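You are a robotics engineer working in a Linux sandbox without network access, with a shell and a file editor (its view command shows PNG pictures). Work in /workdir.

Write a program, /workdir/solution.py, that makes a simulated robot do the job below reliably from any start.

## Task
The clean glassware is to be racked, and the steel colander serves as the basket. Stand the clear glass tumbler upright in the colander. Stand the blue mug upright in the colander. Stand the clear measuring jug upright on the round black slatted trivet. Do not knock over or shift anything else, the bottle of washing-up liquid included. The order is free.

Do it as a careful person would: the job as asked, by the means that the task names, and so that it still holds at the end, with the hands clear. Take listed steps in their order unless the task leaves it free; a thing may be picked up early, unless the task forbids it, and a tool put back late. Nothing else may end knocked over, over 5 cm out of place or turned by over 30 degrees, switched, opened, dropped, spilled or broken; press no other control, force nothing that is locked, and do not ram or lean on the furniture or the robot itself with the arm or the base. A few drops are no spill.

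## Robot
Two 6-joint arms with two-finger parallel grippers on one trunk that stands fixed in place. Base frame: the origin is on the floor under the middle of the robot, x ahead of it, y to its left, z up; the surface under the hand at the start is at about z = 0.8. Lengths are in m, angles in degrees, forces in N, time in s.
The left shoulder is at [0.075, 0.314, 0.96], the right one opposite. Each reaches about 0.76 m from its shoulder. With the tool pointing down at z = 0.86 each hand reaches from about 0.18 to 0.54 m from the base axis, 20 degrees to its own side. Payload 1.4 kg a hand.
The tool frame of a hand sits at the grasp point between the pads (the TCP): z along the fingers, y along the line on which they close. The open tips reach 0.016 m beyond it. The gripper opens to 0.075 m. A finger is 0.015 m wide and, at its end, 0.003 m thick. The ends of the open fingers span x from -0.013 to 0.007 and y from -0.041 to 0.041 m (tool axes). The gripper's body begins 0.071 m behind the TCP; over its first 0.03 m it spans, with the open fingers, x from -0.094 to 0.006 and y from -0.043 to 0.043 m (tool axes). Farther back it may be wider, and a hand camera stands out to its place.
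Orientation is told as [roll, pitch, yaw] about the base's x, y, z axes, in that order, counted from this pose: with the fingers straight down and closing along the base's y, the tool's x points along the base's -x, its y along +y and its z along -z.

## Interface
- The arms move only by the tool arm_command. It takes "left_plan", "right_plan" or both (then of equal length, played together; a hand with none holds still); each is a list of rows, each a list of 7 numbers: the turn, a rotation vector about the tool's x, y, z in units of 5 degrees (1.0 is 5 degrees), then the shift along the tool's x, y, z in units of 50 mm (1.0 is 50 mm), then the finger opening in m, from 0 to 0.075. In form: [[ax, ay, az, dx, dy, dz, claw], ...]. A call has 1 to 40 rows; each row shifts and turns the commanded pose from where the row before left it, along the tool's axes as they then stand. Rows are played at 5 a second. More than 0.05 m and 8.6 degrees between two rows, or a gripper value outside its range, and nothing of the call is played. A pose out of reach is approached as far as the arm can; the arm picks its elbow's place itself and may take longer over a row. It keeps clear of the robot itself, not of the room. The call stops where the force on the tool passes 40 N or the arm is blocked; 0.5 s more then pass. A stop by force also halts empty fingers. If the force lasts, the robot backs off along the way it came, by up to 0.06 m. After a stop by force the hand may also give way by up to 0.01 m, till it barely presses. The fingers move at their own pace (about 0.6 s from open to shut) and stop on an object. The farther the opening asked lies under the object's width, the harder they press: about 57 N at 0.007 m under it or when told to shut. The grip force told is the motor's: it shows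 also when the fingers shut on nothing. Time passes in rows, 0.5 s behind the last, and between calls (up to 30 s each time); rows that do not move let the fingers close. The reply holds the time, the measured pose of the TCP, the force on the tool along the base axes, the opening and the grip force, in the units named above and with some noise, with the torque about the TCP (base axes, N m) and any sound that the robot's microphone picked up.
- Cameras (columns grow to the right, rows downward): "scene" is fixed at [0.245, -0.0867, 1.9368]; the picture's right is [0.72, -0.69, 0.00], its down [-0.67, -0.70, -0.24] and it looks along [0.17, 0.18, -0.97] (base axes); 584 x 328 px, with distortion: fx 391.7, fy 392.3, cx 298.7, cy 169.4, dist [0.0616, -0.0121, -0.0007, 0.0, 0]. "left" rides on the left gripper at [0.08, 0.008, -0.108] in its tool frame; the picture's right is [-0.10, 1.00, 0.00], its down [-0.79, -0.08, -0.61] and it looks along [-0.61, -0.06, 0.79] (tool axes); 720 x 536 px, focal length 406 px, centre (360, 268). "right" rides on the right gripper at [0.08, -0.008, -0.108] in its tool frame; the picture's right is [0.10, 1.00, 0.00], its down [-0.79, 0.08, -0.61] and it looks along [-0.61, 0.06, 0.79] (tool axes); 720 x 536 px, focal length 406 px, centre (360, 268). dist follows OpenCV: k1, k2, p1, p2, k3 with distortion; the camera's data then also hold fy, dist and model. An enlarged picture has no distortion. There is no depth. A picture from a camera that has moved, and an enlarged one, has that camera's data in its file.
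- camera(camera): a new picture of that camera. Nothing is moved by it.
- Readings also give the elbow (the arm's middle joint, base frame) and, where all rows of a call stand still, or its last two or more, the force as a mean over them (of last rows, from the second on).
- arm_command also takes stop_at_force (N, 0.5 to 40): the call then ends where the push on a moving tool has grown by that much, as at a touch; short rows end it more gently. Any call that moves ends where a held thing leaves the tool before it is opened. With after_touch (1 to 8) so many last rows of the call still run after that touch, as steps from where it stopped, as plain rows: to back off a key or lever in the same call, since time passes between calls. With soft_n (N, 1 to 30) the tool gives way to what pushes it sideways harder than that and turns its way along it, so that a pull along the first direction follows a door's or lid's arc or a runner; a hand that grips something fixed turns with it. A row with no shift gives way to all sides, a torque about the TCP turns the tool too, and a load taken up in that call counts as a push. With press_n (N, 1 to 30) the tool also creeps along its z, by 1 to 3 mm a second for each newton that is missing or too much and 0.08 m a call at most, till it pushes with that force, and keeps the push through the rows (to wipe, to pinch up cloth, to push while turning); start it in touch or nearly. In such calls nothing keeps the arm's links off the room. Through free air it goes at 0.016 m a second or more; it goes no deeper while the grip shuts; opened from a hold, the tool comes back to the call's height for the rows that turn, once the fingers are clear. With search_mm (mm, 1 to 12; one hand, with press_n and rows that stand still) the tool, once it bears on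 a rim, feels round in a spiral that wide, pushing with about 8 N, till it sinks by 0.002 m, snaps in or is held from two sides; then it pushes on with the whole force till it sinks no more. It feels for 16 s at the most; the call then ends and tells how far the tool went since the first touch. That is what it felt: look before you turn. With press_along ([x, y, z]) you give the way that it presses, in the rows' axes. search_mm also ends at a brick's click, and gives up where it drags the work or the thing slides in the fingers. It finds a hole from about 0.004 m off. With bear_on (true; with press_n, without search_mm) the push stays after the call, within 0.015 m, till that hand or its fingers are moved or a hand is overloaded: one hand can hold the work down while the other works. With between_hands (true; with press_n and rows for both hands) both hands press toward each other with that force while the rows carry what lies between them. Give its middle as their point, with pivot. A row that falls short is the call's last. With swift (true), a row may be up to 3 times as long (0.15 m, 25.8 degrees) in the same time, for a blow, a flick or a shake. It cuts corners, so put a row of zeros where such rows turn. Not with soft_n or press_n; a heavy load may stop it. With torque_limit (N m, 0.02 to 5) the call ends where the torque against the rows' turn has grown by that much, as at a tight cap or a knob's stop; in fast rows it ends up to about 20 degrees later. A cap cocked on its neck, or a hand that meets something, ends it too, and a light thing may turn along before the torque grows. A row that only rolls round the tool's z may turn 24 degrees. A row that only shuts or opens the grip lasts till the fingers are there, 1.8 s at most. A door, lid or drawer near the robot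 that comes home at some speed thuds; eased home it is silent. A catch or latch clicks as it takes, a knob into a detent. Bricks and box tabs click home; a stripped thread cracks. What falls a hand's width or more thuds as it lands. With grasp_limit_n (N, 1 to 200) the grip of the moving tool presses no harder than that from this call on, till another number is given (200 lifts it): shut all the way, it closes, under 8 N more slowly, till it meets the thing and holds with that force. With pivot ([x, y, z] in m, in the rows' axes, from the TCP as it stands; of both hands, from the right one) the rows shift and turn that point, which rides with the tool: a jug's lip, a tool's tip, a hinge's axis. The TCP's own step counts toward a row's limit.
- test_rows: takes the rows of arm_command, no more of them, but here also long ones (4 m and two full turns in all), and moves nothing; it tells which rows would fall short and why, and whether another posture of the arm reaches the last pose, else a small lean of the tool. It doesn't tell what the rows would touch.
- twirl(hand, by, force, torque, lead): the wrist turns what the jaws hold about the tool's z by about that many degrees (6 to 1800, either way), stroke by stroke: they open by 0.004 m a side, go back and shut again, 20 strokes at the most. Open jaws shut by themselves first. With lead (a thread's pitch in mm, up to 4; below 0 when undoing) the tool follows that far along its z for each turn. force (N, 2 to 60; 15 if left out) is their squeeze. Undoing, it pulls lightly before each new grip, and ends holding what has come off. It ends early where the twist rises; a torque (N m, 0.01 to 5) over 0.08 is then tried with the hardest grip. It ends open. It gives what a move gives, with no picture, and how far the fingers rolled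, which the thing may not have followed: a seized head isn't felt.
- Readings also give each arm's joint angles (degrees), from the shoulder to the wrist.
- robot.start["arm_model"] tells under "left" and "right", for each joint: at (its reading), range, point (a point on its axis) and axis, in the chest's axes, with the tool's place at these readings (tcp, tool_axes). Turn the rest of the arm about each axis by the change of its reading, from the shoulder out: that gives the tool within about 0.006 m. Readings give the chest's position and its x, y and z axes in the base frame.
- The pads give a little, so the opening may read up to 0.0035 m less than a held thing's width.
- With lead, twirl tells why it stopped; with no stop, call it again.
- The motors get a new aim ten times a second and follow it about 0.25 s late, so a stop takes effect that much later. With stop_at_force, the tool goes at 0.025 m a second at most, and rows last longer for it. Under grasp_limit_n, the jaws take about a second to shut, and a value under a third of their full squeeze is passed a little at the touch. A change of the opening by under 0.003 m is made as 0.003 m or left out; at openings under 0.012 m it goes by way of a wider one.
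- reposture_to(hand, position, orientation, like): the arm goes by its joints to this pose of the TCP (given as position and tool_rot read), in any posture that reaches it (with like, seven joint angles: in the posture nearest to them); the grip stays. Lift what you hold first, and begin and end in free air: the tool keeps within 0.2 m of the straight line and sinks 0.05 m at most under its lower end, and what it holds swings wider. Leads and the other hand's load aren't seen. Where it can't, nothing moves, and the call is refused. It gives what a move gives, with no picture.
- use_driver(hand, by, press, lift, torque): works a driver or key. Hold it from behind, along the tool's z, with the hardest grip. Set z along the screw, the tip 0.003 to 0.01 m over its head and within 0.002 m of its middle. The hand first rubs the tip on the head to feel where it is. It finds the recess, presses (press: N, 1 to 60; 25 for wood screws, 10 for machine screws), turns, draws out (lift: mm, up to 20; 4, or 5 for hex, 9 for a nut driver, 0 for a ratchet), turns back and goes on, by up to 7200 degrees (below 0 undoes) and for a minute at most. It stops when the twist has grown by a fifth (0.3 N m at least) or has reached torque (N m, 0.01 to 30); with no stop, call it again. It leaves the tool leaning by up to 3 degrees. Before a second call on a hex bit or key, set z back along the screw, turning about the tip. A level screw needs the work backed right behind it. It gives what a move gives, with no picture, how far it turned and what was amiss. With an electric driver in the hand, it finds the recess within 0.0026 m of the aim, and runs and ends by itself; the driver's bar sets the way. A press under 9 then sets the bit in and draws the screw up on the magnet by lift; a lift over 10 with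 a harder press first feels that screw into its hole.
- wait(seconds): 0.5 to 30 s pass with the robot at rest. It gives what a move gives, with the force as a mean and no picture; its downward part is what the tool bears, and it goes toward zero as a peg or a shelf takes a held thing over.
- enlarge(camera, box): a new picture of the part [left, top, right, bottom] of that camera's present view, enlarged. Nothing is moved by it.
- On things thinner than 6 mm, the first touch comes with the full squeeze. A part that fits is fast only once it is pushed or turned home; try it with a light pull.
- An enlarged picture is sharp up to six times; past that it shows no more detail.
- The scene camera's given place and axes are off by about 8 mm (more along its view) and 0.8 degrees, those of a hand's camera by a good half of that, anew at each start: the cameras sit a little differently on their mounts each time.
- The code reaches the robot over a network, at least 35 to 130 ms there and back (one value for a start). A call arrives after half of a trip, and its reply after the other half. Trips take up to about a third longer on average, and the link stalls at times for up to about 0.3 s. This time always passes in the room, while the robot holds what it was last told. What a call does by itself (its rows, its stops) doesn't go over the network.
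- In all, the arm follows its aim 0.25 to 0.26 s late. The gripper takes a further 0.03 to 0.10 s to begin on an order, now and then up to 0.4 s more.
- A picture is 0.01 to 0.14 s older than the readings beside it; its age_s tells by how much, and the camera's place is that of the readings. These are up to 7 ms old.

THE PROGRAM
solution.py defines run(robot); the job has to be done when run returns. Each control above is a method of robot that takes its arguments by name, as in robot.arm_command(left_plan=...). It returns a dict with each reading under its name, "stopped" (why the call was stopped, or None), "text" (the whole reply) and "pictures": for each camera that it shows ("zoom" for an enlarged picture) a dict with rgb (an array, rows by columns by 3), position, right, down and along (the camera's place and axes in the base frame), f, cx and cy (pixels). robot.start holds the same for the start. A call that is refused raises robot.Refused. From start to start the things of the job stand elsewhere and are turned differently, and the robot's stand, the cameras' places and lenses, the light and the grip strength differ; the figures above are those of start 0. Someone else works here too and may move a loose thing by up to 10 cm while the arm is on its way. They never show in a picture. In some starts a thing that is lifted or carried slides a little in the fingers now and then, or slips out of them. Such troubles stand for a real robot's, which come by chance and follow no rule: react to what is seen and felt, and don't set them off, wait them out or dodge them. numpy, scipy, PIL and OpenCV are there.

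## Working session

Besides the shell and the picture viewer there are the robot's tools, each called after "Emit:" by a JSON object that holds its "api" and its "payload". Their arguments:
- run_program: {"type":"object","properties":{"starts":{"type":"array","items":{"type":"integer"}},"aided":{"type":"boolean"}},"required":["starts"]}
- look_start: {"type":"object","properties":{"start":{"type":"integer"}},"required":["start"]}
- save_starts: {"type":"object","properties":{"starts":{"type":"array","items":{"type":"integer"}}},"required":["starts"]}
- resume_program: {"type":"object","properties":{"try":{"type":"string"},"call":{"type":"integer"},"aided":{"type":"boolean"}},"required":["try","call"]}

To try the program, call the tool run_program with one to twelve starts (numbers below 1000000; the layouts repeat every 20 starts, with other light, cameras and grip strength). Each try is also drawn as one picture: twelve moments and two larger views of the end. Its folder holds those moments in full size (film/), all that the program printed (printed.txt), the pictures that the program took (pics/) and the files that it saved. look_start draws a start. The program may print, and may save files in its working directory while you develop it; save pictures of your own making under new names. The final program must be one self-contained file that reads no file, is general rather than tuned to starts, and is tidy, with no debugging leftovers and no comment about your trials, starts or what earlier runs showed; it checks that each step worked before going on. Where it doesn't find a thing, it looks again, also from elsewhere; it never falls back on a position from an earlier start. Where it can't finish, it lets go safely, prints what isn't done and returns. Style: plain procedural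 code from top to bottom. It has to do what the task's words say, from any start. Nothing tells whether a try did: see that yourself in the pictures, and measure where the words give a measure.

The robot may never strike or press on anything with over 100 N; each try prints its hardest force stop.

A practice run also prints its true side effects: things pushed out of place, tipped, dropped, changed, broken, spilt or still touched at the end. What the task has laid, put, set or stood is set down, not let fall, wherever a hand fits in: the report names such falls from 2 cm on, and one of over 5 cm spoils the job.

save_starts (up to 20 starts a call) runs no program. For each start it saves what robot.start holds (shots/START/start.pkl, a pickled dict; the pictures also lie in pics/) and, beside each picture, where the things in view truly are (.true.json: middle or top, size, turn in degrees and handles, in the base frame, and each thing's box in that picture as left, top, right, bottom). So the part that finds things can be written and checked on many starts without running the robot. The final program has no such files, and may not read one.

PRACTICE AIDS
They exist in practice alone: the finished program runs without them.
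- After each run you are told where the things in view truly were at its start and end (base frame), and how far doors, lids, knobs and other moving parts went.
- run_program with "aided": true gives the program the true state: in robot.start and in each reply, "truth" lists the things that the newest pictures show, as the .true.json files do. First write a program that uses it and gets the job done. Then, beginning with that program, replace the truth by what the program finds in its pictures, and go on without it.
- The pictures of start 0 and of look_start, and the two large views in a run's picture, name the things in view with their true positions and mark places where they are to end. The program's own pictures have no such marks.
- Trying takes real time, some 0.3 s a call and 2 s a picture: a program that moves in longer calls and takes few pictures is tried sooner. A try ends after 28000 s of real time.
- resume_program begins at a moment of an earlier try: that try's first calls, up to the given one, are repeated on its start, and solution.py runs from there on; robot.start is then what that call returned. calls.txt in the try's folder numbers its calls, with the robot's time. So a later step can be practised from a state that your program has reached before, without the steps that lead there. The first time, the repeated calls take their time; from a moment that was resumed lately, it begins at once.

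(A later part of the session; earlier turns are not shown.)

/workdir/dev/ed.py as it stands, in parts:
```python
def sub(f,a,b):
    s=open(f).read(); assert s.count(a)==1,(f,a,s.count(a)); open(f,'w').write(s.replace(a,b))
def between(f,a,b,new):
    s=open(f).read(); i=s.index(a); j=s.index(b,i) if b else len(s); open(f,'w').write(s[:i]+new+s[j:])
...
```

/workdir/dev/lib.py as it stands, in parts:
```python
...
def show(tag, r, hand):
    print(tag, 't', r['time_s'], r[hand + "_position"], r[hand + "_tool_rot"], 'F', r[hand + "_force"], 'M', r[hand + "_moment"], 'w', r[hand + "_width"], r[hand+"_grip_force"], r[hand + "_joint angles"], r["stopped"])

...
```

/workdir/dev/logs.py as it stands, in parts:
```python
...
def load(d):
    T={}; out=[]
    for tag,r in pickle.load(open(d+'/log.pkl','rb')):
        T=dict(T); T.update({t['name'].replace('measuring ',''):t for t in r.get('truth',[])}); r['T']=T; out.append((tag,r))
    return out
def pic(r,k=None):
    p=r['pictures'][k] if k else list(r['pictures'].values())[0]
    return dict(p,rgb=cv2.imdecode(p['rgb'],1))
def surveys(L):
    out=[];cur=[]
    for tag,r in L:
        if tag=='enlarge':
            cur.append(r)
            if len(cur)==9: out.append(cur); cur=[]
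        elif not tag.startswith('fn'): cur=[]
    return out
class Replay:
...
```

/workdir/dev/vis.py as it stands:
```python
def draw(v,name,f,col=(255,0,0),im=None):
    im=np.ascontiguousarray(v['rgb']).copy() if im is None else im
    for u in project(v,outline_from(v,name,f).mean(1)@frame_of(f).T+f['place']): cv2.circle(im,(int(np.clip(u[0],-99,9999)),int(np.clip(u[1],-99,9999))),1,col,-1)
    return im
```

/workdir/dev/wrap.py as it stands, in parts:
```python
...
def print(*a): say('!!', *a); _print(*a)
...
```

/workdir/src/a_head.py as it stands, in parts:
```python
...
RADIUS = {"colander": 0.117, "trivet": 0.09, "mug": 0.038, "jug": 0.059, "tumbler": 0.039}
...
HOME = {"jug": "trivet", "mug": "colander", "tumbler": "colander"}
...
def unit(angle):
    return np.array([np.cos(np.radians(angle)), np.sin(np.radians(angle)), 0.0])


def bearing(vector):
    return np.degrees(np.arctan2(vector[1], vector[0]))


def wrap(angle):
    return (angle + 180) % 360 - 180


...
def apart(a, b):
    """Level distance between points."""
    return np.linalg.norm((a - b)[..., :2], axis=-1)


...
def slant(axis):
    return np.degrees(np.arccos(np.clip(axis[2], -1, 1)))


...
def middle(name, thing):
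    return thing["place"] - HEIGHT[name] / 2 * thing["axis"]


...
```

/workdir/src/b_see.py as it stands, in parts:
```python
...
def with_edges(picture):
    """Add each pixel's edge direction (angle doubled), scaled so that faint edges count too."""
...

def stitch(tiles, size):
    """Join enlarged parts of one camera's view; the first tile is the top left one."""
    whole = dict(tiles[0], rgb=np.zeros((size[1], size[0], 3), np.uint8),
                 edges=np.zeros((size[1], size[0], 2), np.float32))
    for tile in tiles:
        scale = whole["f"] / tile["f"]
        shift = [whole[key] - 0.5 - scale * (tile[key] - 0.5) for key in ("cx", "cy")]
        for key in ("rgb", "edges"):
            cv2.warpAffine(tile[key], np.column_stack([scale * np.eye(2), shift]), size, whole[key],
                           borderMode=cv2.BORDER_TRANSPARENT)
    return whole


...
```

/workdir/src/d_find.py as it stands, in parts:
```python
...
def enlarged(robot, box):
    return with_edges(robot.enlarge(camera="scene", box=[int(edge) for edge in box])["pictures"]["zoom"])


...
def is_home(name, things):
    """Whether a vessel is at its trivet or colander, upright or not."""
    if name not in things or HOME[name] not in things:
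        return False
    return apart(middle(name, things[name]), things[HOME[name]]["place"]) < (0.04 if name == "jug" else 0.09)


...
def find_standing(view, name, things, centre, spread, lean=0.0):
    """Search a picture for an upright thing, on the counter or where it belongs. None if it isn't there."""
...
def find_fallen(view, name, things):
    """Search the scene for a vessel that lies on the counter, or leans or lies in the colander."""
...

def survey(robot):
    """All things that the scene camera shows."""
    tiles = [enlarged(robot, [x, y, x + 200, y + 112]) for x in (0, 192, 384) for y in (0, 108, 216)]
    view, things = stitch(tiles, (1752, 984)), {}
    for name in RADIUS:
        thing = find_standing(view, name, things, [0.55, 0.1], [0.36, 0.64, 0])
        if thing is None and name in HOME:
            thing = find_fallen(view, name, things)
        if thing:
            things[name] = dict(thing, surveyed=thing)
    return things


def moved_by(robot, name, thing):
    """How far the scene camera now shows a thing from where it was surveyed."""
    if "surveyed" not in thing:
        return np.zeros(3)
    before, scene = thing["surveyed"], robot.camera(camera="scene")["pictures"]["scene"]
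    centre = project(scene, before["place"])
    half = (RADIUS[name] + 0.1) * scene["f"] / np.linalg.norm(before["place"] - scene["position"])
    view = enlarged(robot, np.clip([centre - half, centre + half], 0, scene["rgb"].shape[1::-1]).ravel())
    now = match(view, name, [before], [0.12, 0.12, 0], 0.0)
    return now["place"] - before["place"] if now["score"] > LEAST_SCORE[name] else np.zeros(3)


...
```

```bash
cd /workdir && cat src/e_job.py
```

```text
# ---------------------------------------------------------------- taking and setting down

def rim_grip(name, thing, heading, side, tilt):
    """The pose that pinches a vessel's wall, on the hand's left (side 1) or right (side -1).

    Heading and tilt count as if the vessel stood upright.
    """
    back, front = np.tan(np.radians([tilt, WEDGE - tilt]))
    depth = PINCH_SPAN[name] / (back + front)
    point = side * (RADIUS[name] - 0.004) * unit(heading + 90) + depth * ((back - front) / 2 * unit(heading) - UP)
    axes, frame = facing(heading, tilt), tipped_to(thing["axis"])
    return thing["place"] + frame @ (point - axes @ WEDGE_POINT), frame @ axes


def wall_is_free(name, thing, heading, side):
    """Whether a pinch keeps off the handle and the spout."""
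    off = abs(wrap(heading + 90 * side - thing["yaw"]))
    return {"tumbler": True, "mug": off > 55, "jug": 40 < off < 130}[name]


def handle_grip(place, heading, tilt):
    """The pose that holds the bar of the jug's handle."""
    return place - 0.089 * unit(heading) - 0.048 * UP, facing(heading, tilt)


def note_hold(arm, thing):
    """Keep the held thing's place and axes in the tool's frame."""
    arm["hold"] = true_axes(arm).T @ (thing["place"] - arm["place"]), true_axes(arm).T @ frame_of(thing)


def close_on(robot, arm, name, thing, pose, squeeze, widths):
    """Move the open fingers in, shut them, and check that they hold something that wide."""
    go(robot, arm, [pose], 0.012)
    lag = np.linalg.norm(arm["place"] - pose[0])
    if lag > 0.024:
        raise Setback("the fingers met something on their way in")
    if lag > 0.005:
        go(robot, arm, [made_up(arm, pose, 0.01)], 0.008)
    opening = arm["opening"]
    go(robot, arm, [], opening=0.0, grasp_limit_n=squeeze)
    if not widths[0] < arm["width"] < widths[1]:
        go(robot, arm, [], opening=opening)
        raise Setback("the fingers got no proper hold")
    arm["held"] = name
    note_hold(arm, thing)


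def take_by_rim(robot, arm, name, thing, grip):
    """Pinch a vessel's wall once two close looks agree on its place. Returns the vessel as last seen."""
    planned, level = thing["place"], slant(thing["axis"]) < 0.01
    place, axes = rim_grip(name, thing, *grip)
    back = -(0.03 + RADIUS[name]) * axes[:, 2]
    travel(robot, arm, (place + 1.6 * back, axes), opening=0.04)
    thing = look_at(hand_view(robot, arm), arm, name, thing, level)
    for _ in range(4):
        before = thing["place"]
        if apart(before, planned) > 0.045:
            break
        place, axes = rim_grip(name, thing, *grip)
        go(robot, arm, [(place + back, axes)], 0.025)
        thing = look_at(hand_view(robot, arm), arm, name, thing, level, (0.04, 0.04, 0.013))
        if apart(thing["place"], before) < 0.006:
            close_on(robot, arm, name, thing, rim_grip(name, thing, *grip), WALL_SQUEEZE[name], (0.002, 0.017))
            return thing
    raise Setback(f"the {name} has been moved")


def check_hold(view, arm):
    """See how the held vessel sits in the fingers now. Returns how far it has slid down and swung."""
    name, (offset, frame), axes = arm["held"], arm["hold"], true_axes(arm)
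    if arm["width"] < 0.002:
        raise Setback(f"the {name} has slipped out")
    before = thing_at(arm["place"] + axes @ offset, axes @ frame)
    guesses = [swung(dict(before, place=before["place"] - 0.018 * UP), turn(swing * axes[:, 1]), arm["place"])
               for swing in range(-18, 67 if name == "jug" else 19, 6)]
    seen = sight(view, arm, name, guesses, (0.017, 0.017, 0.029))
    if seen["score"] < 0.35:
        return 0.0, 0.0
    note_hold(arm, seen)
    return offset @ frame[:, 2] - (seen["place"] - arm["place"]) @ seen["axis"], slant((axes @ frame).T @ seen["axis"])


def standing_on(arm, foot, axes, axis=UP):
    """The hand pose, near the given axes, that stands the held vessel on a spot."""
    offset, frame = arm["hold"]
    axes = tipped_to(axis) @ tipped_to(axes @ frame[:, 2]).T @ axes
    return foot + HEIGHT[arm["held"]] * axis - axes @ offset, axes


def set_down(robot, arm, pose, early=0.03):
    """Lower the held thing till it rests, no more than so early; the soft arm then stops following."""
    above = pose[0] + (early + 0.02) * UP, pose[1]
    go(robot, arm, [above], 0.015)
    aim, axes = made_up(arm, above, 0.008)
    heights = []
    for height in np.arange(above[0][2] - 0.01, pose[0][2] - 0.065, -0.008):
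        go(robot, arm, [(at_height(aim, height), axes)], 0.009)
        heights.append(arm["place"][2])
        if len(heights) > 2 and heights[-3] - heights[-1] < 0.006 and heights[-1] > height + 0.006:
            if heights[-1] > pose[0][2] + early:
                raise Setback(f"the {arm['held']} came down on something too high")
            return
    raise Setback(f"the {arm['held']} found nothing to stand on")


def let_go(robot, arm, away=0.085 * UP):
    """Stop pressing, open, and draw the fingers away."""
    place, axes = arm["place"], true_axes(arm)
    go(robot, arm, [(place, axes)], 0.01)
    arm["held"] = None
    go(robot, arm, [], opening=0.032 if arm["width"] < 0.017 else 0.06)
    go(robot, arm, [(place + away, axes)], 0.015)


def others_than(name, things):
    return {other: thing for other, thing in things.items() if other != name}


def stand_on_counter(robot, arm, spot, things):
    """Stand the held vessel on a free spot of the counter, however it sits in the fingers."""
    check_hold(hand_view(robot, arm), arm)
    foot, others, plans = at_height(spot, COUNTER), others_than(arm["held"], things), []
    for spin in range(-180, 180, 10):
        pose = standing_on(arm, foot, turn(spin * UP) @ true_axes(arm))
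        plans.append((awkwardness(arm, pose, others) + 1.2 * abs(spin), spin, pose))
    place, axes = min(plans)[2]
    travel(robot, arm, (place + 0.08 * UP, axes), 0.025)
    if max(np.abs(check_hold(hand_view(robot, arm), arm)) / [0.008, 6]) > 1:
        place, axes = standing_on(arm, foot, axes)
    set_down(robot, arm, (place, axes), 0.05)
    let_go(robot, arm, 0.06 * UP - 0.03 * axes[:, 2])


def stand_up(robot, arm, name, spot, things):
    """Take a vessel that has tipped over by its wall and stand it on the counter again."""
    thing, others, plans = things[name], others_than(name, things), []
    standing = {"place": at_height(spot, COUNTER + HEIGHT[name]), "axis": UP}
    for side, tilt in product((1, -1), range(0, 61, 10)):
        put_cost = min(awkwardness(arm, rim_grip(name, standing, outward(arm, spot) + twist, side, tilt), others)
                       for twist in range(-60, 61, 30))
        for heading in range(0, 360, 15):
            place, axes = rim_grip(name, thing, heading, side, tilt)
            poses = (place, axes), (place - 0.07 * axes[:, 2], axes)
            if (wall_is_free(name, thing, heading, side) and lean_into_reach(arm, place, axes)[0] < 5
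                    and all(clearance(pose, others) > 0.002 for pose in poses)):
                take_cost = max(awkwardness(arm, pose, others) for pose in poses)
                plans.append((take_cost + put_cost + abs(tilt - WEDGE / 2), (heading, side, tilt)))
    if not plans:
        raise Setback(f"the {name} lies with its mouth where the hand can't get in")
    take_by_rim(robot, arm, name, thing, min(plans)[1])
    go(robot, arm, [(at_height(arm["place"], TRAVEL_HEIGHT - 0.02), true_axes(arm))], 0.02)
    stand_on_counter(robot, arm, spot, things)


def clear_hand(robot, arm, spots, things):
    """Stand whatever is still held on the counter, at the last right where the hand is, and park the arm."""
    for last in (False, False, True, True):
        try:
            if arm["held"] and arm["width"] > 0.002 and not last:
                stand_on_counter(robot, arm, spots[arm["held"]], things)
            elif arm["held"] and arm["width"] > 0.002:
                set_down(robot, arm, (at_height(arm["place"], COUNTER + 0.06), true_axes(arm)), arm["place"][2] - COUNTER - 0.05)
                let_go(robot, arm)
            arm["held"] = None
            park(robot, arm)
            return
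        except (Setback, robot.Refused) as setback:
            print(f"{arm['hand']} hand: {setback}")
    raise Setback(f"the {arm['hand']} hand can't get clear")


# ---------------------------------------------------------------- the jug

def turn_jug(robot, arm, spot, things):
    """Lift the jug a little by its wall and stand it, at or toward its first spot, with the handle to the arm."""
    jug, others, plans = things["jug"], others_than("jug", things), []
    out = outward(arm, jug["place"])
    parts = (0, 0.5, 1) if apart(spot, jug["place"]) > 0.02 else (0,)
    for twist, side, tilt, askew, part in product(range(-110, 111, 10), (1, -1), (12, 22, 32), (-15, 0, 15, 30, 45), parts):
        heading, by = out + twist, wrap(out + askew + 180 - jug["yaw"])
        if wall_is_free("jug", jug, heading, side) and abs(twist + by) < 111:
            shift = part * at_height(spot - jug["place"], 0)
            poses = [rim_grip("jug", dict(jug, place=jug["place"] + done * shift + 0.01 * UP), heading + done * by, side, tilt)
                     for done in (0, 0.5, 1)]
            cost = max(awkwardness(arm, pose, others) for pose in poses)
            plans.append((cost + 0.7 * abs(askew - 10) + 0.3 * tilt - 20 * part, heading, side, tilt, by, part))
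    if not plans:
        raise Setback("no grip turns the jug's handle toward the arm")
    _, heading, side, tilt, by, part = min(plans)
    shift = part * at_height(spot - jug["place"], 0)
    jug = take_by_rim(robot, arm, "jug", jug, (heading, side, tilt))

    lifted = jug["place"] + 0.07 * UP
    pivot = lifted + shift
    if "colander" in others:
        colander = others["colander"]["place"]
        pivot = pivot + max(0, 0.28 - apart(pivot, colander)) * unit(bearing(pivot - colander))
    stations = [(lifted, 0)] + [(pivot, done) for done in np.linspace(0, 1, int(abs(by) / 7) + 2)]
    stations += [(lifted + shift, 1), (jug["place"] + shift, 1)]
    way = [rim_grip("jug", dict(jug, place=place), heading + done * by, side, tilt) for place, done in stations]
    go(robot, arm, way[:1], 0.015)
    go(robot, arm, way[1:-1])
    check_hold(hand_view(robot, arm), arm)
    set_down(robot, arm, standing_on(arm, jug["place"] + shift - HEIGHT["jug"] * UP, way[-1][1]))
    let_go(robot, arm)


def rack_jug(robot, arm, spot, things):
    """Carry the jug to the trivet by its handle. Returns False if it had to be turned for that instead."""
    jug, trivet, others = things["jug"], things["trivet"], others_than("jug", things)
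    goal = trivet["place"] + (HEIGHT["jug"] + 0.01) * UP
    _, heading, tilt = min((awkwardness(arm, handle_grip(goal, heading, tilt), others) + 2 * tilt, heading, tilt)
                           for heading in outward(arm, goal) + np.arange(-10, 36, 5) for tilt in range(40, 62, 3))
    if awkwardness(arm, handle_grip(jug["place"], jug["yaw"] + 180, tilt), others) > 85:
        turn_jug(robot, arm, spot, things)
        return False

    above = jug["place"] + 0.09 * unit(jug["yaw"]) + 0.075 * UP
    travel(robot, arm, (above, facing(jug["yaw"] + 180, 20)), opening=0.065)
    seen = look_at(hand_view(robot, arm), arm, "jug", jug)
    place, axes = handle_grip(seen["place"], seen["yaw"] + 180, tilt)
    back = 0.03 * unit(seen["yaw"])
    go(robot, arm, [(place + back + 0.08 * UP, axes), (place + back + 0.03 * UP, axes)])
    if np.linalg.norm(moved_by(robot, "jug", jug)) > 0.008:
        raise Setback("the jug has been moved")
    close_on(robot, arm, "jug", seen, (place, axes), HANDLE_SQUEEZE, (0.014, 0.03))
    go(robot, arm, [(at_height(place, TRAVEL_HEIGHT), axes)], 0.015)
    slid, swing = check_hold(hand_view(robot, arm), arm)
    if slid > 0.025 or swing > 13:
        raise Setback("the jug has slid in the fingers")

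    # The hand's and the scene camera's views of the jug differ about as their views of the trivet do.
    # The jug lands a little short, since the arm springs forward as the trivet takes the weight.
    foot = trivet["place"] + seen["place"] - jug["place"] - 0.008 * unit(heading)
    place, axes = standing_on(arm, foot, facing(heading, tilt))
    go(robot, arm, [(at_height(place - 0.02 * unit(heading), TRAVEL_HEIGHT - 0.02), axes)], 0.02)
    foot = foot + moved_by(robot, "trivet", trivet)
    if check_hold(hand_view(robot, arm), arm)[1] > 20:
        raise Setback("the jug has swung in the fingers")
    place = standing_on(arm, foot, axes)[0]
    set_down(robot, arm, (place, axes), 0.045)
    let_go(robot, arm, 0.08 * UP - 0.04 * unit(heading))
    return True


# ---------------------------------------------------------------- the mug and the tumbler

def handle_in_way(yaw, free_side):
    """A cost for a mug's handle that points at the tumbler's spot or at the colander's near wall."""
    return 3 * max(0, abs(abs(wrap(yaw - free_side)) - 105) - 20)


def rack_cup(robot, arm, name, things):
    """Stand the mug or the tumbler in the colander.

    Its flat floor takes only one of them: the first goes to the floor's edge, and the second
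    close beside it, where the bowl's slope and the first one hold it upright.
    """
    thing, others, skew = things[name], others_than(name, things), arm["skew"]
    floor = things["colander"]["place"] - COLANDER_DEPTH * UP
    partner = "mug" if name == "tumbler" else "tumbler"
    second, out = is_home(partner, things), outward(arm, floor)
    free_side = out + 135
    foot, axis = floor - 0.023 * unit(free_side), UP
    if second:
        neighbour = middle(partner, things[partner])
        free_side = bearing(floor + 0.004 * unit(free_side) - neighbour)
        foot = neighbour + 0.08 * unit(free_side)
        raised = max(0, apart(foot, floor) - 0.025)
        foot = at_height(foot, floor[2] + raised)
        if raised > 0.01:  # the slope will push the foot toward the neighbour
            axis = turn(3 * unit(free_side - 90)) @ UP

    plans, standing = [], {"place": foot + HEIGHT[name] * UP, "axis": UP}
    for side, tilt in product((1, -1), (20, 24, 29, 35)):
        takes = [(awkwardness(arm, rim_grip(name, thing, heading, side, tilt), others), heading)
                 for heading in outward(arm, thing["place"]) + np.arange(-80, 81, 10)
                 if wall_is_free(name, thing, heading, side)]
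        puts = [(awkwardness(arm, rim_grip(name, standing, heading, side, tilt), {}), heading)
                for heading in out + np.arange(-90, 91, 10)
                if not second or abs(wrap(heading + 90 * side - free_side)) < 80]
        for (take_cost, take), (put_cost, put) in product(takes, puts):
            in_way = handle_in_way(thing["yaw"] + put - take, free_side) if name == "mug" else 0
            plans.append((take_cost + 2 * put_cost + in_way + 4 * tilt, side, tilt, take, put))
    _, side, tilt, take, put = min(plans)

    take_by_rim(robot, arm, name, thing, (take, side, tilt))
    over_rim = floor[2] + COLANDER_DEPTH + 0.055
    go(robot, arm, [(at_height(arm["place"], over_rim + 0.065), true_axes(arm))], 0.02)
    if check_hold(hand_view(robot, arm), arm)[0] > 0.022:
        raise Setback(f"the {name} has slid to the fingertips")
    arm["skew"] = skew
    go(robot, arm, [standing_on(arm, at_height(foot, over_rim), facing(put, tilt))], 0.025)
    shift = moved_by(robot, "colander", things["colander"])
    foot = foot + shift
    go(robot, arm, [standing_on(arm, at_height(foot, over_rim - 0.02), facing(put, tilt), axis)], 0.02)
    view = hand_view(robot, arm)
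    check_hold(view, arm)
    if second:
        expected = dict(things[partner], place=things[partner]["place"] + shift)
        seen = sight(view, arm, partner, [expected], (0.017, 0.017, 0.017))
        if seen["score"] > 0.6:
            foot = foot + seen["place"] - expected["place"]
    set_down(robot, arm, standing_on(arm, foot, facing(put, tilt), axis))
    let_go(robot, arm)


# ---------------------------------------------------------------- the job

def is_racked(name, things):
    return is_home(name, things) and slant(things[name]["axis"]) < UPRIGHT


def nearest_arm(arms, names, things):
    return min(arms, key=lambda arm: sum(apart(MOUNT[arm["hand"]], things[n]["place"]) for n in names if n in things))


def work_on(robot, arms, name, spots, things):
    """Take the next step with a vessel. Returns True if it was set down where it belongs."""
    arm = nearest_arm(arms, (name, HOME[name]), things)
    if slant(things[name]["axis"]) > UPRIGHT:
        stand_up(robot, arm, name, spots[name], things)
        return False
    if name == "jug":
        return rack_jug(robot, arm, spots[name], things)
    rack_cup(robot, arm, name, things)
    return True


def run(robot):
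    arms = [new_arm(robot, hand) for hand in MOUNT]
    tries, placed = dict.fromkeys(HOME, 0), dict.fromkeys(HOME, False)
    things, spots = {}, {}
    try:
        for _ in range(3 * TRIES):
            for arm in arms:
                clear_hand(robot, arm, spots, things)
            things = survey(robot)
            try:
                for name in RADIUS:
                    if name not in things and tries.get(name, 0) < TRIES:
                        search_by_hand(robot, arms, name, things)
                for name in HOME:
                    if name in things and HOME[name] in things:
                        spots.setdefault(name, middle(name, things[name]))
                    else:
                        tries[name] += TRIES // 2 + 1
                if "colander" in things and (placed["jug"] or tries["jug"] >= TRIES):
                    look_into_colander(robot, arms[0], things)
                open_names = [name for name in HOME if tries[name] < TRIES and not (placed[name] and is_racked(name, things))]
                if not open_names:
                    break
                name = open_names[0]
                if name in things and HOME[name] in things:
                    tries[name], placed[name] = tries[name] + 1, False
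                    placed[name] = work_on(robot, arms, name, spots, things)
            except (Setback, robot.Refused) as setback:
                print(f"Setback: {setback}")
        for arm in arms:
            clear_hand(robot, arm, spots, things)
    except (Setback, robot.Refused) as setback:
        print(f"Giving up: {setback}")
    for name, home in HOME.items():
        if not is_racked(name, things):
            print(f"Not done: the {name} is not seen standing at the {home}.")
```

```bash
cd /workdir && cat dev/wrap.py dev/tr.sh dev/logs.py dev/collect.py dev/ed.py dev/vis.py; ls dev runs 2>/dev/null | head -100; ls
```

```text
# ================================================================ development wrapper
import pickle, sys, time, copy, traceback
LOG, TR, OUT = [], {}, []
np.set_printoptions(precision=3, suppress=True, linewidth=200)
def say(*a): OUT.append(' '.join(str(x) for x in a))
def tname(n): return 'measuring jug' if n == 'jug' else n
def tplace(n):
    t = TR.get(tname(n))
    if not t: return np.full(3, np.nan)
    return np.array(t['centre']) - {'mug': 0.019, 'jug': 0.0145}.get(n, 0) * unit(t['yaw']) + HEIGHT[n] / 2 * UP
def tline():
    return ' '.join(f"{n[:3]}{tplace(n)}t{TR[tname(n)]['tilt']}" for n in CUR if tname(n) in TR)
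CUR = []
class Spy:
    def __init__(s, robot):
        s.r = robot; s.Refused = robot.Refused; s.start = robot.start; s.n = 0; s.note('start', {}, robot.start)
    def note(s, name, k, r):
        TR.update({t['name']: t for t in r.get('truth', [])})
        keep = dict(r); keep['pictures'] = {c: dict(p, rgb=cv2.imencode('.png', p['rgb'], [cv2.IMWRITE_PNG_COMPRESSION, 1])[1]) for c, p in r.get('pictures', {}).items()}
        LOG.append((name, keep))
    def __getattr__(s, name):
        def call(**k):
            r = getattr(s.r, name)(**k); s.n += 1; s.note(name, k, r)
            if name == 'arm_command':
                h = 'left' if 'left_plan' in k else 'right'
                f = sys._getframe(1)
                while f.f_code.co_name in ('go', 'travel', 'play'): f = f.f_back
                g = sys._getframe(1).f_locals.get('planned', {}).get('aim', [np.zeros(3)])[0]
                say(f"{s.n} t{r['time_s']:.0f} {f.f_code.co_name} {h[0]}{len(k[h+'_plan'])}", np.array(r[h + '_position']), 'e', np.round((r[h + '_position'] - g) * 1000).astype(int), np.round(r[h + '_tool_rot']).astype(int), 'F', np.round(r[h + '_force']).astype(int), 'w', r[h + '_width'], tline(), r['stopped'] or '', *[f'{a}: {b}' for a, b in r.items() if 'sound' in a or 'hear' in a or 'reach' in a])
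            return r
        return call
def spy(fn, text):
    f = globals()[fn]
    def g(*a, **k):
        before = copy.deepcopy([x for x in a if not isinstance(x, Spy) and not (isinstance(x, dict) and 'rgb' in x)])
        r = f(*a, **k); LOG.append(('fn ' + fn, {'args': before, 'out': copy.deepcopy(r)})); say('   ', fn, text(a, r)); return r
    globals()[fn] = g
def fit_text(n, r): return f"{n} {r['place']} err {np.round((r['place'] - tplace(n)) * 1000)} slant {slant(r['axis']):.1f}@{bearing(r['axis']):.0f} yaw {r['yaw']:.0f} s {r['score']:.2f}"
spy('sight', lambda a, r: fit_text(a[2], r))
spy('look_at', lambda a, r: fit_text(a[2], r) + f" skew {slant(a[1]['skew'][:, 2]):.1f}@{bearing(a[1]['skew'][:, 2]):.0f}")
spy('survey', lambda a, r: ' | '.join(f"{n[:3]} {t['place']} {t['score']:.2f}" + (f" TIP{slant(t['axis']):.0f}@{bearing(t['axis']):.0f}" if slant(t['axis']) > 1 else '') + (f" y{t['yaw']:.0f}" if n in ('mug', 'jug') else '') for n, t in r.items()))
spy('moved_by', lambda a, r: f"{a[1]} {r}")
_work, _run = work_on, run
def work_on(robot, arms, name, *a):
    CUR[:] = [name] + (['mug'] if name == 'tumbler' else []); say('== work', name); return _work(robot, arms, name, *a)
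spy('check_hold', lambda a, r: f"{a[1]['held']} slid {r[0]*1000:.0f} swung {r[1]:.0f} depth {a[1]['hold'][0] @ a[1]['hold'][1][:, 2] * 1000:.0f}")
_print = print
def print(*a): say('!!', *a); _print(*a)
def run(robot):
    s = Spy(robot)
    try:
        _run(s)
    except BaseException:
        say(traceback.format_exc()); raise
    finally:
        if TR:
            CUR[:] = HOME
            print('END', ' '.join(f"{n} off {apart(tplace(n), tplace(HOME[n])):.3f} z {tplace(n)[2]-HEIGHT[n]:.3f} tilt {TR[tname(n)]['tilt']};" for n in HOME if tname(n) in TR), f"m-t {apart(tplace('mug'), tplace('tumbler')):.3f}")
        open('trace.txt', 'w').write('\n'.join(OUT) + '\n')
        pickle.dump(LOG, open('log.pkl', 'wb'))
#!/bin/sh
# compact trace: tr.sh run from to
awk -v a=$2 -v b=$3 '/^[0-9]/{n=$1} n>=a&&n<=b' /workdir/runs/$1/trace.txt | sed 's/  */ /g; s/\[ /[/g; s/ \]/]/g; s/\b0\././g; s/slant .0@0 //' | awk '{if($1=="sight"){p=$0;next} if(p!=""&&$1!="look_at")print p; p=""; print}' | cut -c1-${4:-170}
import pickle,cv2,glob,sys,numpy as np
sys.path.insert(0,'/workdir/dev')
from mont import mont
def load(d):
    T={}; out=[]
    for tag,r in pickle.load(open(d+'/log.pkl','rb')):
        T=dict(T); T.update({t['name'].replace('measuring ',''):t for t in r.get('truth',[])}); r['T']=T; out.append((tag,r))
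    return out
def pic(r,k=None):
    p=r['pictures'][k] if k else list(r['pictures'].values())[0]
    return dict(p,rgb=cv2.imdecode(p['rgb'],1))
def surveys(L):
    out=[];cur=[]
    for tag,r in L:
        if tag=='enlarge':
            cur.append(r)
            if len(cur)==9: out.append(cur); cur=[]
        elif not tag.startswith('fn'): cur=[]
    return out
class Replay:
    def __init__(s,tiles): s.t=list(tiles)
    def enlarge(s,**k): return {'pictures':{'zoom':pic(s.t.pop(0))}}
import sys; sys.path.insert(0,'dev')
from logs import *
out=[];sv=[]
for d in sorted(sys.argv[1:]):
    L=load(d); cam=None; now={}
    for i,(t,r) in enumerate(L):
        if t=='camera': cam=r
        if t=='fn sight' and not (out and out[-1]['cam'] is cam and out[-1]['args'][1]==r['args'][1]):
            out.append(dict(run=d[5:].replace('start',''),cam=cam,args=r['args'],out=r['out'],T=cam['T'],held=r['args'][0]['width']<0.025))
    for s in surveys(L): sv.append((d[5:].replace('start',''),s))
pickle.dump(out,open('/tmp/sights.pkl','wb')); pickle.dump(sv,open('/tmp/surveys.pkl','wb')); print(len(out),len(sv))
def sub(f,a,b):
    s=open(f).read(); assert s.count(a)==1,(f,a,s.count(a)); open(f,'w').write(s.replace(a,b))
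def between(f,a,b,new):
    s=open(f).read(); i=s.index(a); j=s.index(b,i) if b else len(s); open(f,'w').write(s[:i]+new+s[j:])
A,B,C,D,E=['/workdir/src/'+n for n in ('a_head.py','b_see.py','c_arm.py','d_find.py','e_job.py')]
W='/workdir/dev/wrap.py'
def draw(v,name,f,col=(255,0,0),im=None):
    im=np.ascontiguousarray(v['rgb']).copy() if im is None else im
    for u in project(v,outline_from(v,name,f).mean(1)@frame_of(f).T+f['place']): cv2.circle(im,(int(np.clip(u[0],-99,9999)),int(np.clip(u[1],-99,9999))),1,col,-1)
    return im
dev:
base.py
collect.py
data.py
e1.py
e2.py
e3.py
e4.py
e5.py
e6.py
ed.py
fake.py
holds.py
kin.py
lib.py
logs.py
mont.py
see0.py
setdowns.py
tr.sh
vis.py
wrap.py
x1.py
x2.py

runs:
002_start0
003_start0
004_start0
005_start0
006_start0
007_start15
008_start23
008_start28
008_start30
009_start21
009_start22
009_start24
009_start25
009_start26
009_start27
009_start29
009_start31
009_start32
009_start33
009_start36
009_start38
010_start0
010_start11
010_start15
010_start18
010_start2
010_start7
011_start0
011_start1
011_start12
011_start15
011_start18
011_start19
011_start2
011_start3
011_start4
011_start5
011_start7
011_start9
012_start41
012_start43
012_start44
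012_start45
012_start46
012_start48
012_start49
012_start50
012_start52
012_start53
012_start54
012_start56
013_start15
build.sh
dev
pics
runs
shots
solution.py
src
start0
```

```bash
cd /workdir && ./build.sh && nproc && cat > dev/sv.py <<'EOF'
import sys,time; sys.path.insert(0,'/workdir/dev')
from logs import *
from multiprocessing import Pool
cv2.setNumThreads(1)
exec(''.join(open('/workdir/src/'+n).read() for n in ('a_head.py','b_see.py','c_arm.py','d_find.py','e_job.py')))
S=pickle.load(open(sys.argv[1] if len(sys.argv)>1 else '/tmp/surveys.pkl','rb'))
def one(i):
    run_,tiles=S[i]; t0=time.process_time()
    th=survey(Replay(tiles)); T=tiles[-1]['T']; msg=[]; sc={}
    for n in RADIUS:
        t=T.get(n)
        if t is None: msg.append(f'{n} no truth'); continue
        c=np.array(t['centre'])-{'mug':.019,'jug':.0145}.get(n,0)*unit(t['yaw'])
        if n not in th: msg.append(f'{n} MISSING true {c.round(2)} tilt {t["tilt"]}'); continue
        f=th[n]; e=apart(middle(n,f),c); sc[n]=f['score']
        if e>0.045: msg.append(f'{n} FALSE s{f["score"]:.2f} at {f["place"].round(2)} tip {slant(f["axis"]):.0f} true {c.round(2)} tilt {t["tilt"]}')
        elif abs(slant(f['axis'])-t['tilt'])>12: msg.append(f'{n} TILT {slant(f["axis"]):.0f} vs {t["tilt"]} s{f["score"]:.2f}')
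        elif n in('mug','jug') and abs(wrap(f['yaw']-t['yaw']))>15: msg.append(f'{n} yaw {f["yaw"]:.0f} vs {t["yaw"]} home {is_home(n,th)}')
        elif t['tilt']>12: msg.append(f'{n} ok tilt {slant(f["axis"]):.0f}@{bearing(f["axis"]):.0f} vs {t["tilt"]} s{f["score"]:.2f}')
    return i,run_,msg,sc,time.process_time()-t0
with Pool(4) as p: R=p.map(one,range(len(S)))
for i,r,m,sc,t in R:
    if m: print(i,r,f'{t:.0f}s',m)
for n in RADIUS: print(n,np.percentile([sc[n] for _,_,_,sc,_ in R if n in sc],[0,5,25,50,100]).round(2))
print('time',np.percentile([r[4] for r in R],[50,100]))
EOF
OMP_NUM_THREADS=1 OPENBLAS_NUM_THREADS=1 timeout 560 python3 dev/sv.py
```

```text
2
4 010_0 3s ['mug yaw -171 vs -14.0 home True']
13 010_15 12s ['tumbler FALSE s1.01 at [0.25 0.52 0.84] tip 76 true [0.55 0.38 0.84] tilt 87']
14 010_15 13s ['tumbler FALSE s1.00 at [0.25 0.52 0.84] tip 76 true [0.55 0.38 0.84] tilt 87']
15 010_15 12s ['tumbler FALSE s1.00 at [0.25 0.52 0.84] tip 76 true [0.55 0.38 0.84] tilt 87']
16 010_15 13s ['tumbler FALSE s1.00 at [0.25 0.52 0.84] tip 76 true [0.55 0.38 0.84] tilt 87']
17 010_15 14s ['tumbler FALSE s1.00 at [0.25 0.52 0.84] tip 76 true [0.55 0.38 0.84] tilt 87']
18 010_15 16s ['tumbler FALSE s1.00 at [0.25 0.52 0.84] tip 76 true [0.55 0.38 0.84] tilt 87']
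19 010_15 12s ['tumbler FALSE s1.00 at [0.25 0.52 0.84] tip 76 true [0.55 0.38 0.84] tilt 87']
29 010_2 3s ['mug yaw 120 vs -11.0 home True']
30 010_2 3s ['mug yaw 162 vs -13.0 home True']
39 012_41 12s ['mug MISSING true [0.08 0.63 0.03] tilt 89']
40 012_41 13s ['mug MISSING true [0.08 0.63 0.03] tilt 89']
41 012_41 14s ['mug MISSING true [0.08 0.63 0.03] tilt 89']
42 012_41 12s ['mug MISSING true [0.08 0.63 0.03] tilt 89']
93 012_53 11s ['mug FALSE s0.83 at [0.27 0.22 0.84] tip 75 true [  8.09 -43.12 -60.  ] tilt 75']
94 012_53 9s ['mug FALSE s0.83 at [0.27 0.22 0.84] tip 75 true [  8.09 -43.12 -60.  ] tilt 75']
95 012_53 10s ['mug FALSE s0.84 at [0.27 0.22 0.84] tip 75 true [  8.09 -43.12 -60.  ] tilt 75']
96 012_53 10s ['mug MISSING true [  8.09 -43.12 -60.  ] tilt 75']
101 012_54 3s ['mug TILT 0 vs 25 s0.84']
102 012_54 11s ['mug TILT 0 vs 29 s0.77', 'tumbler FALSE s1.06 at [ 0.23 -0.09  0.84] tip 91 true [0.49 0.1  0.88] tilt 23']
colander [0.78 0.81 0.92 1.02 1.15]
trivet [0.69 0.79 0.91 1.09 1.56]
mug [0.77 1.19 1.32 1.43 1.72]
jug [0.73 0.78 0.86 0.96 1.3 ]
tumbler [0.69 0.72 0.79 0.89 1.25]
time [ 2.81866105 16.16053409]
```

```bash
cd /workdir && cat > /tmp/show.py <<'EOF'
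import sys,time; sys.path.insert(0,'/workdir/dev')
from logs import *
exec(''.join(open('/workdir/src/'+n).read() for n in ('a_head.py','b_see.py','c_arm.py','d_find.py','e_job.py')))
exec(open('/workdir/dev/vis.py').read())
S=pickle.load(open('/tmp/surveys.pkl','rb'))
ims=[]
for i in map(int,sys.argv[1:]):
    tiles=S[i][1]; th=survey(Replay(tiles))
    v=stitch([with_edges(pic(t)) for t in tiles],(1752,984)); im=None
    for n in th: im=draw(v,n,th[n],im=im)
    ims.append(im[60:900,250:1450])
cv2.imwrite('/tmp/a.png',np.vstack(ims)[...,::-1])
EOF
python3 /tmp/show.py 13 102
```

```text
(no output)
```

View /tmp/a.png

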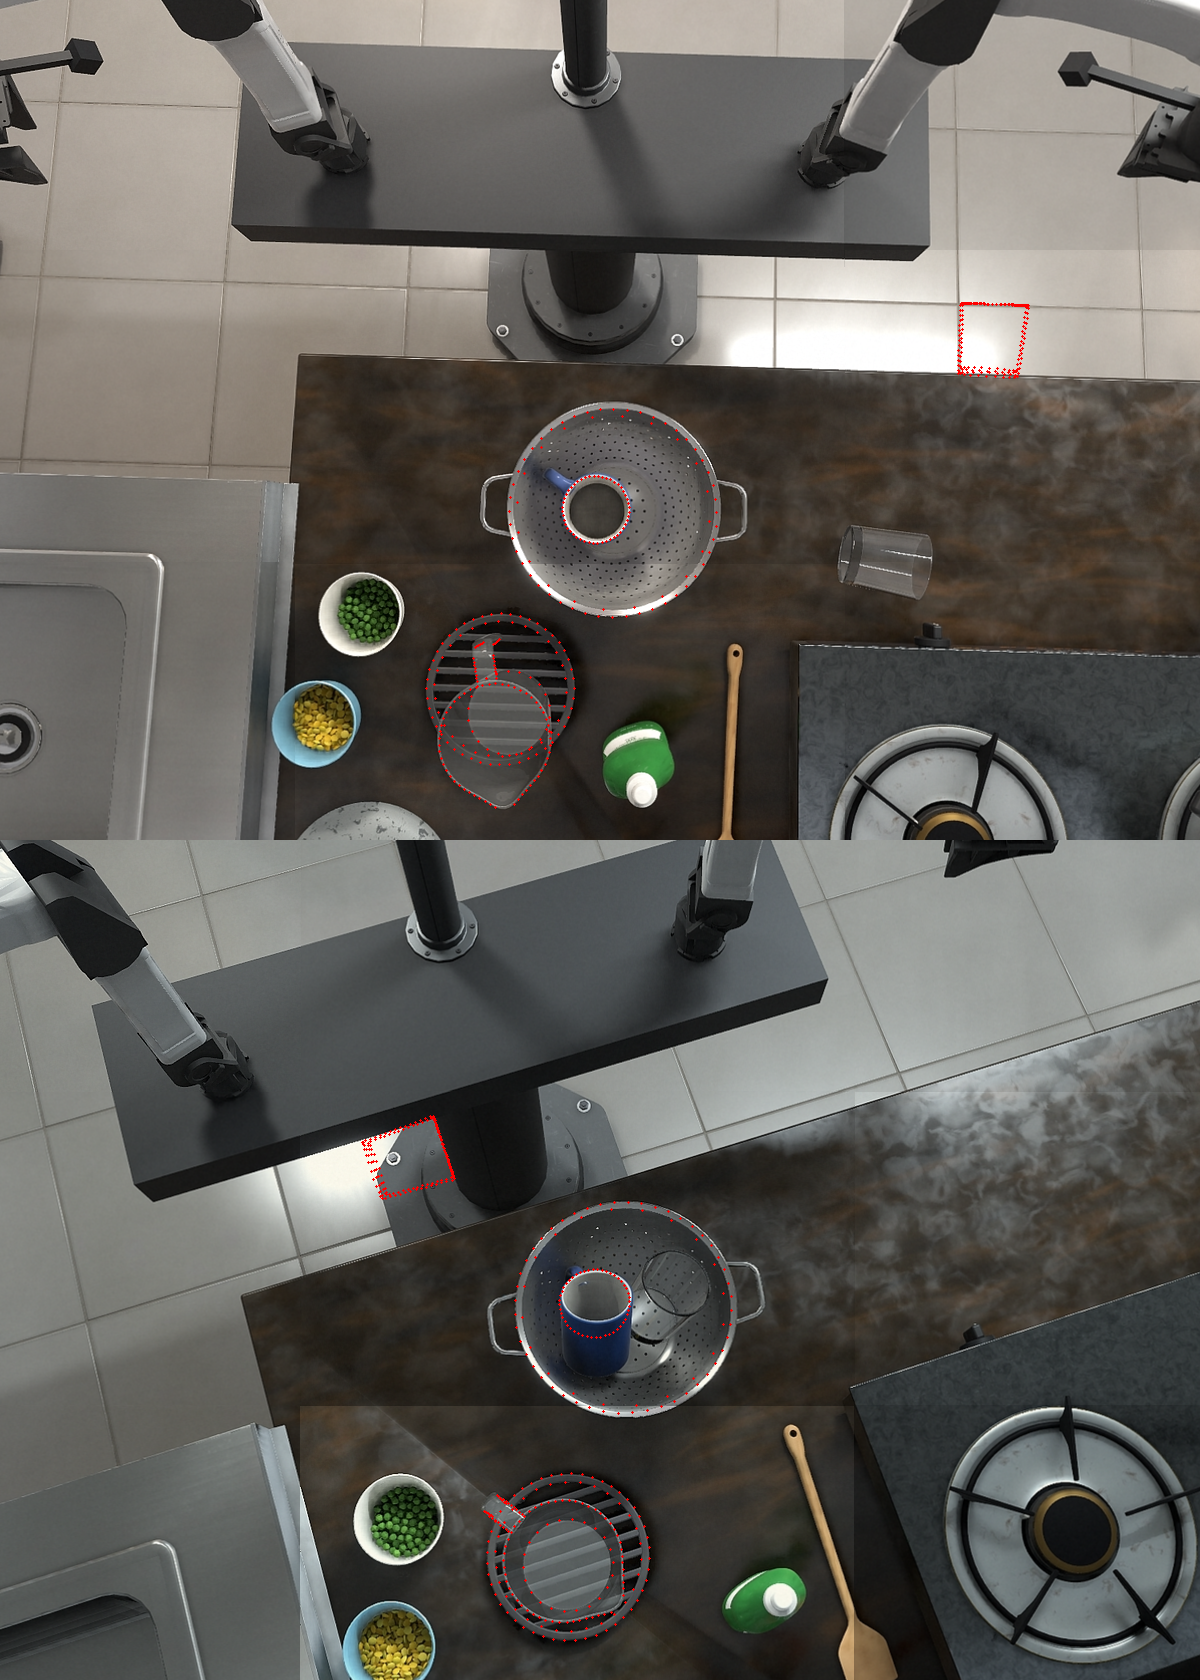

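```bash
cd /workdir && cat > /tmp/e.py <<'EOF'
exec(open('/workdir/dev/ed.py').read())
sub(B,'''def stitch(''','''def changes(view, earlier):
    """A picture with only those edges that an earlier one from the same place didn't have."""
    now, before = view["edges"], cv2.GaussianBlur(earlier["edges"], (0, 0), 0.7)
    old = (now * before).sum(2, keepdims=True) / ((now * now).sum(2, keepdims=True) + 1e-6)
    return dict(view, edges=now * np.clip(1.25 - 1.5 * old, 0, 1), blurred={})


def stitch(''')
between(D,'def survey(','def moved_by(','''def survey(robot, first):
    """All things that the scene camera shows. The first view and each thing's first spot are kept."""
    tiles = [enlarged(robot, [x, y, x + 200, y + 112]) for x in (0, 192, 384) for y in (0, 108, 216)]
    view, things = stitch(tiles, (1752, 984)), {}
    for name in RADIUS:
        thing = find_standing(view, name, things, [0.55, 0.1], [0.36, 0.64, 0])
        if thing is None and name in HOME and "view" in first:
            thing = find_fallen(changes(view, first["view"]), name, things)
        if thing:
            things[name] = dict(thing, surveyed=thing)
    first.setdefault("view", view)
    return things


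''')
EOF
python3 /tmp/e.py
python3 - <<'EOF'
import re
for f in ('/workdir/dev/sv.py','/tmp/show.py'):
    s=open(f).read()
    s=s.replace("survey(Replay(tiles))","survey(Replay(tiles),FIRST(i))")
    s=s.replace("S=pickle","""def FIRST(i):
    j=[k for k in range(len(S)) if S[k][0]==S[i][0]][0]
    return {} if j==i else {'view':stitch([with_edges(pic(t)) for t in S[j][1]],(1752,984))}
S=pickle""")
    s=s.replace("p.map(one,range(len(S)))","p.map(one,list(map(int,sys.argv[2:])) or range(len(S)))").replace("Pool(4)","Pool(2)")
    open(f,'w').write(s)
EOF
OMP_NUM_THREADS=1 OPENBLAS_NUM_THREADS=1 timeout 560 python3 dev/sv.py /tmp/surveys.pkl 13 14 19 39 40 93 94 96 101 102 103; python3 /tmp/show.py 13 102
```

```text
13 010_15 14s ['tumbler ok tilt 88@175 vs 87 s0.84']
14 010_15 13s ['tumbler ok tilt 88@175 vs 87 s0.84']
19 010_15 13s ['tumbler ok tilt 88@175 vs 87 s0.84']
39 012_41 10s ['mug MISSING true [0.08 0.63 0.03] tilt 89']
40 012_41 12s ['mug MISSING true [0.08 0.63 0.03] tilt 89']
93 012_53 15s ['mug MISSING true [  8.09 -43.12 -60.  ] tilt 75']
94 012_53 14s ['mug MISSING true [  8.09 -43.12 -60.  ] tilt 75']
96 012_53 16s ['mug MISSING true [  8.09 -43.12 -60.  ] tilt 75']
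101 012_54 5s ['mug TILT 0 vs 25 s0.84']
102 012_54 14s ['mug TILT 0 vs 29 s0.77', 'tumbler ok tilt 23@104 vs 23 s0.69']
colander [1.01 1.02 1.1  1.11 1.15]
trivet [0.91 0.91 1.09 1.4  1.46]
mug [0.77 0.79 0.96 1.32 1.52]
jug [0.81 0.81 0.84 0.96 1.01]
tumbler [0.69 0.72 0.79 0.84 1.17]
time [13.21095328 16.2835861 ]
```

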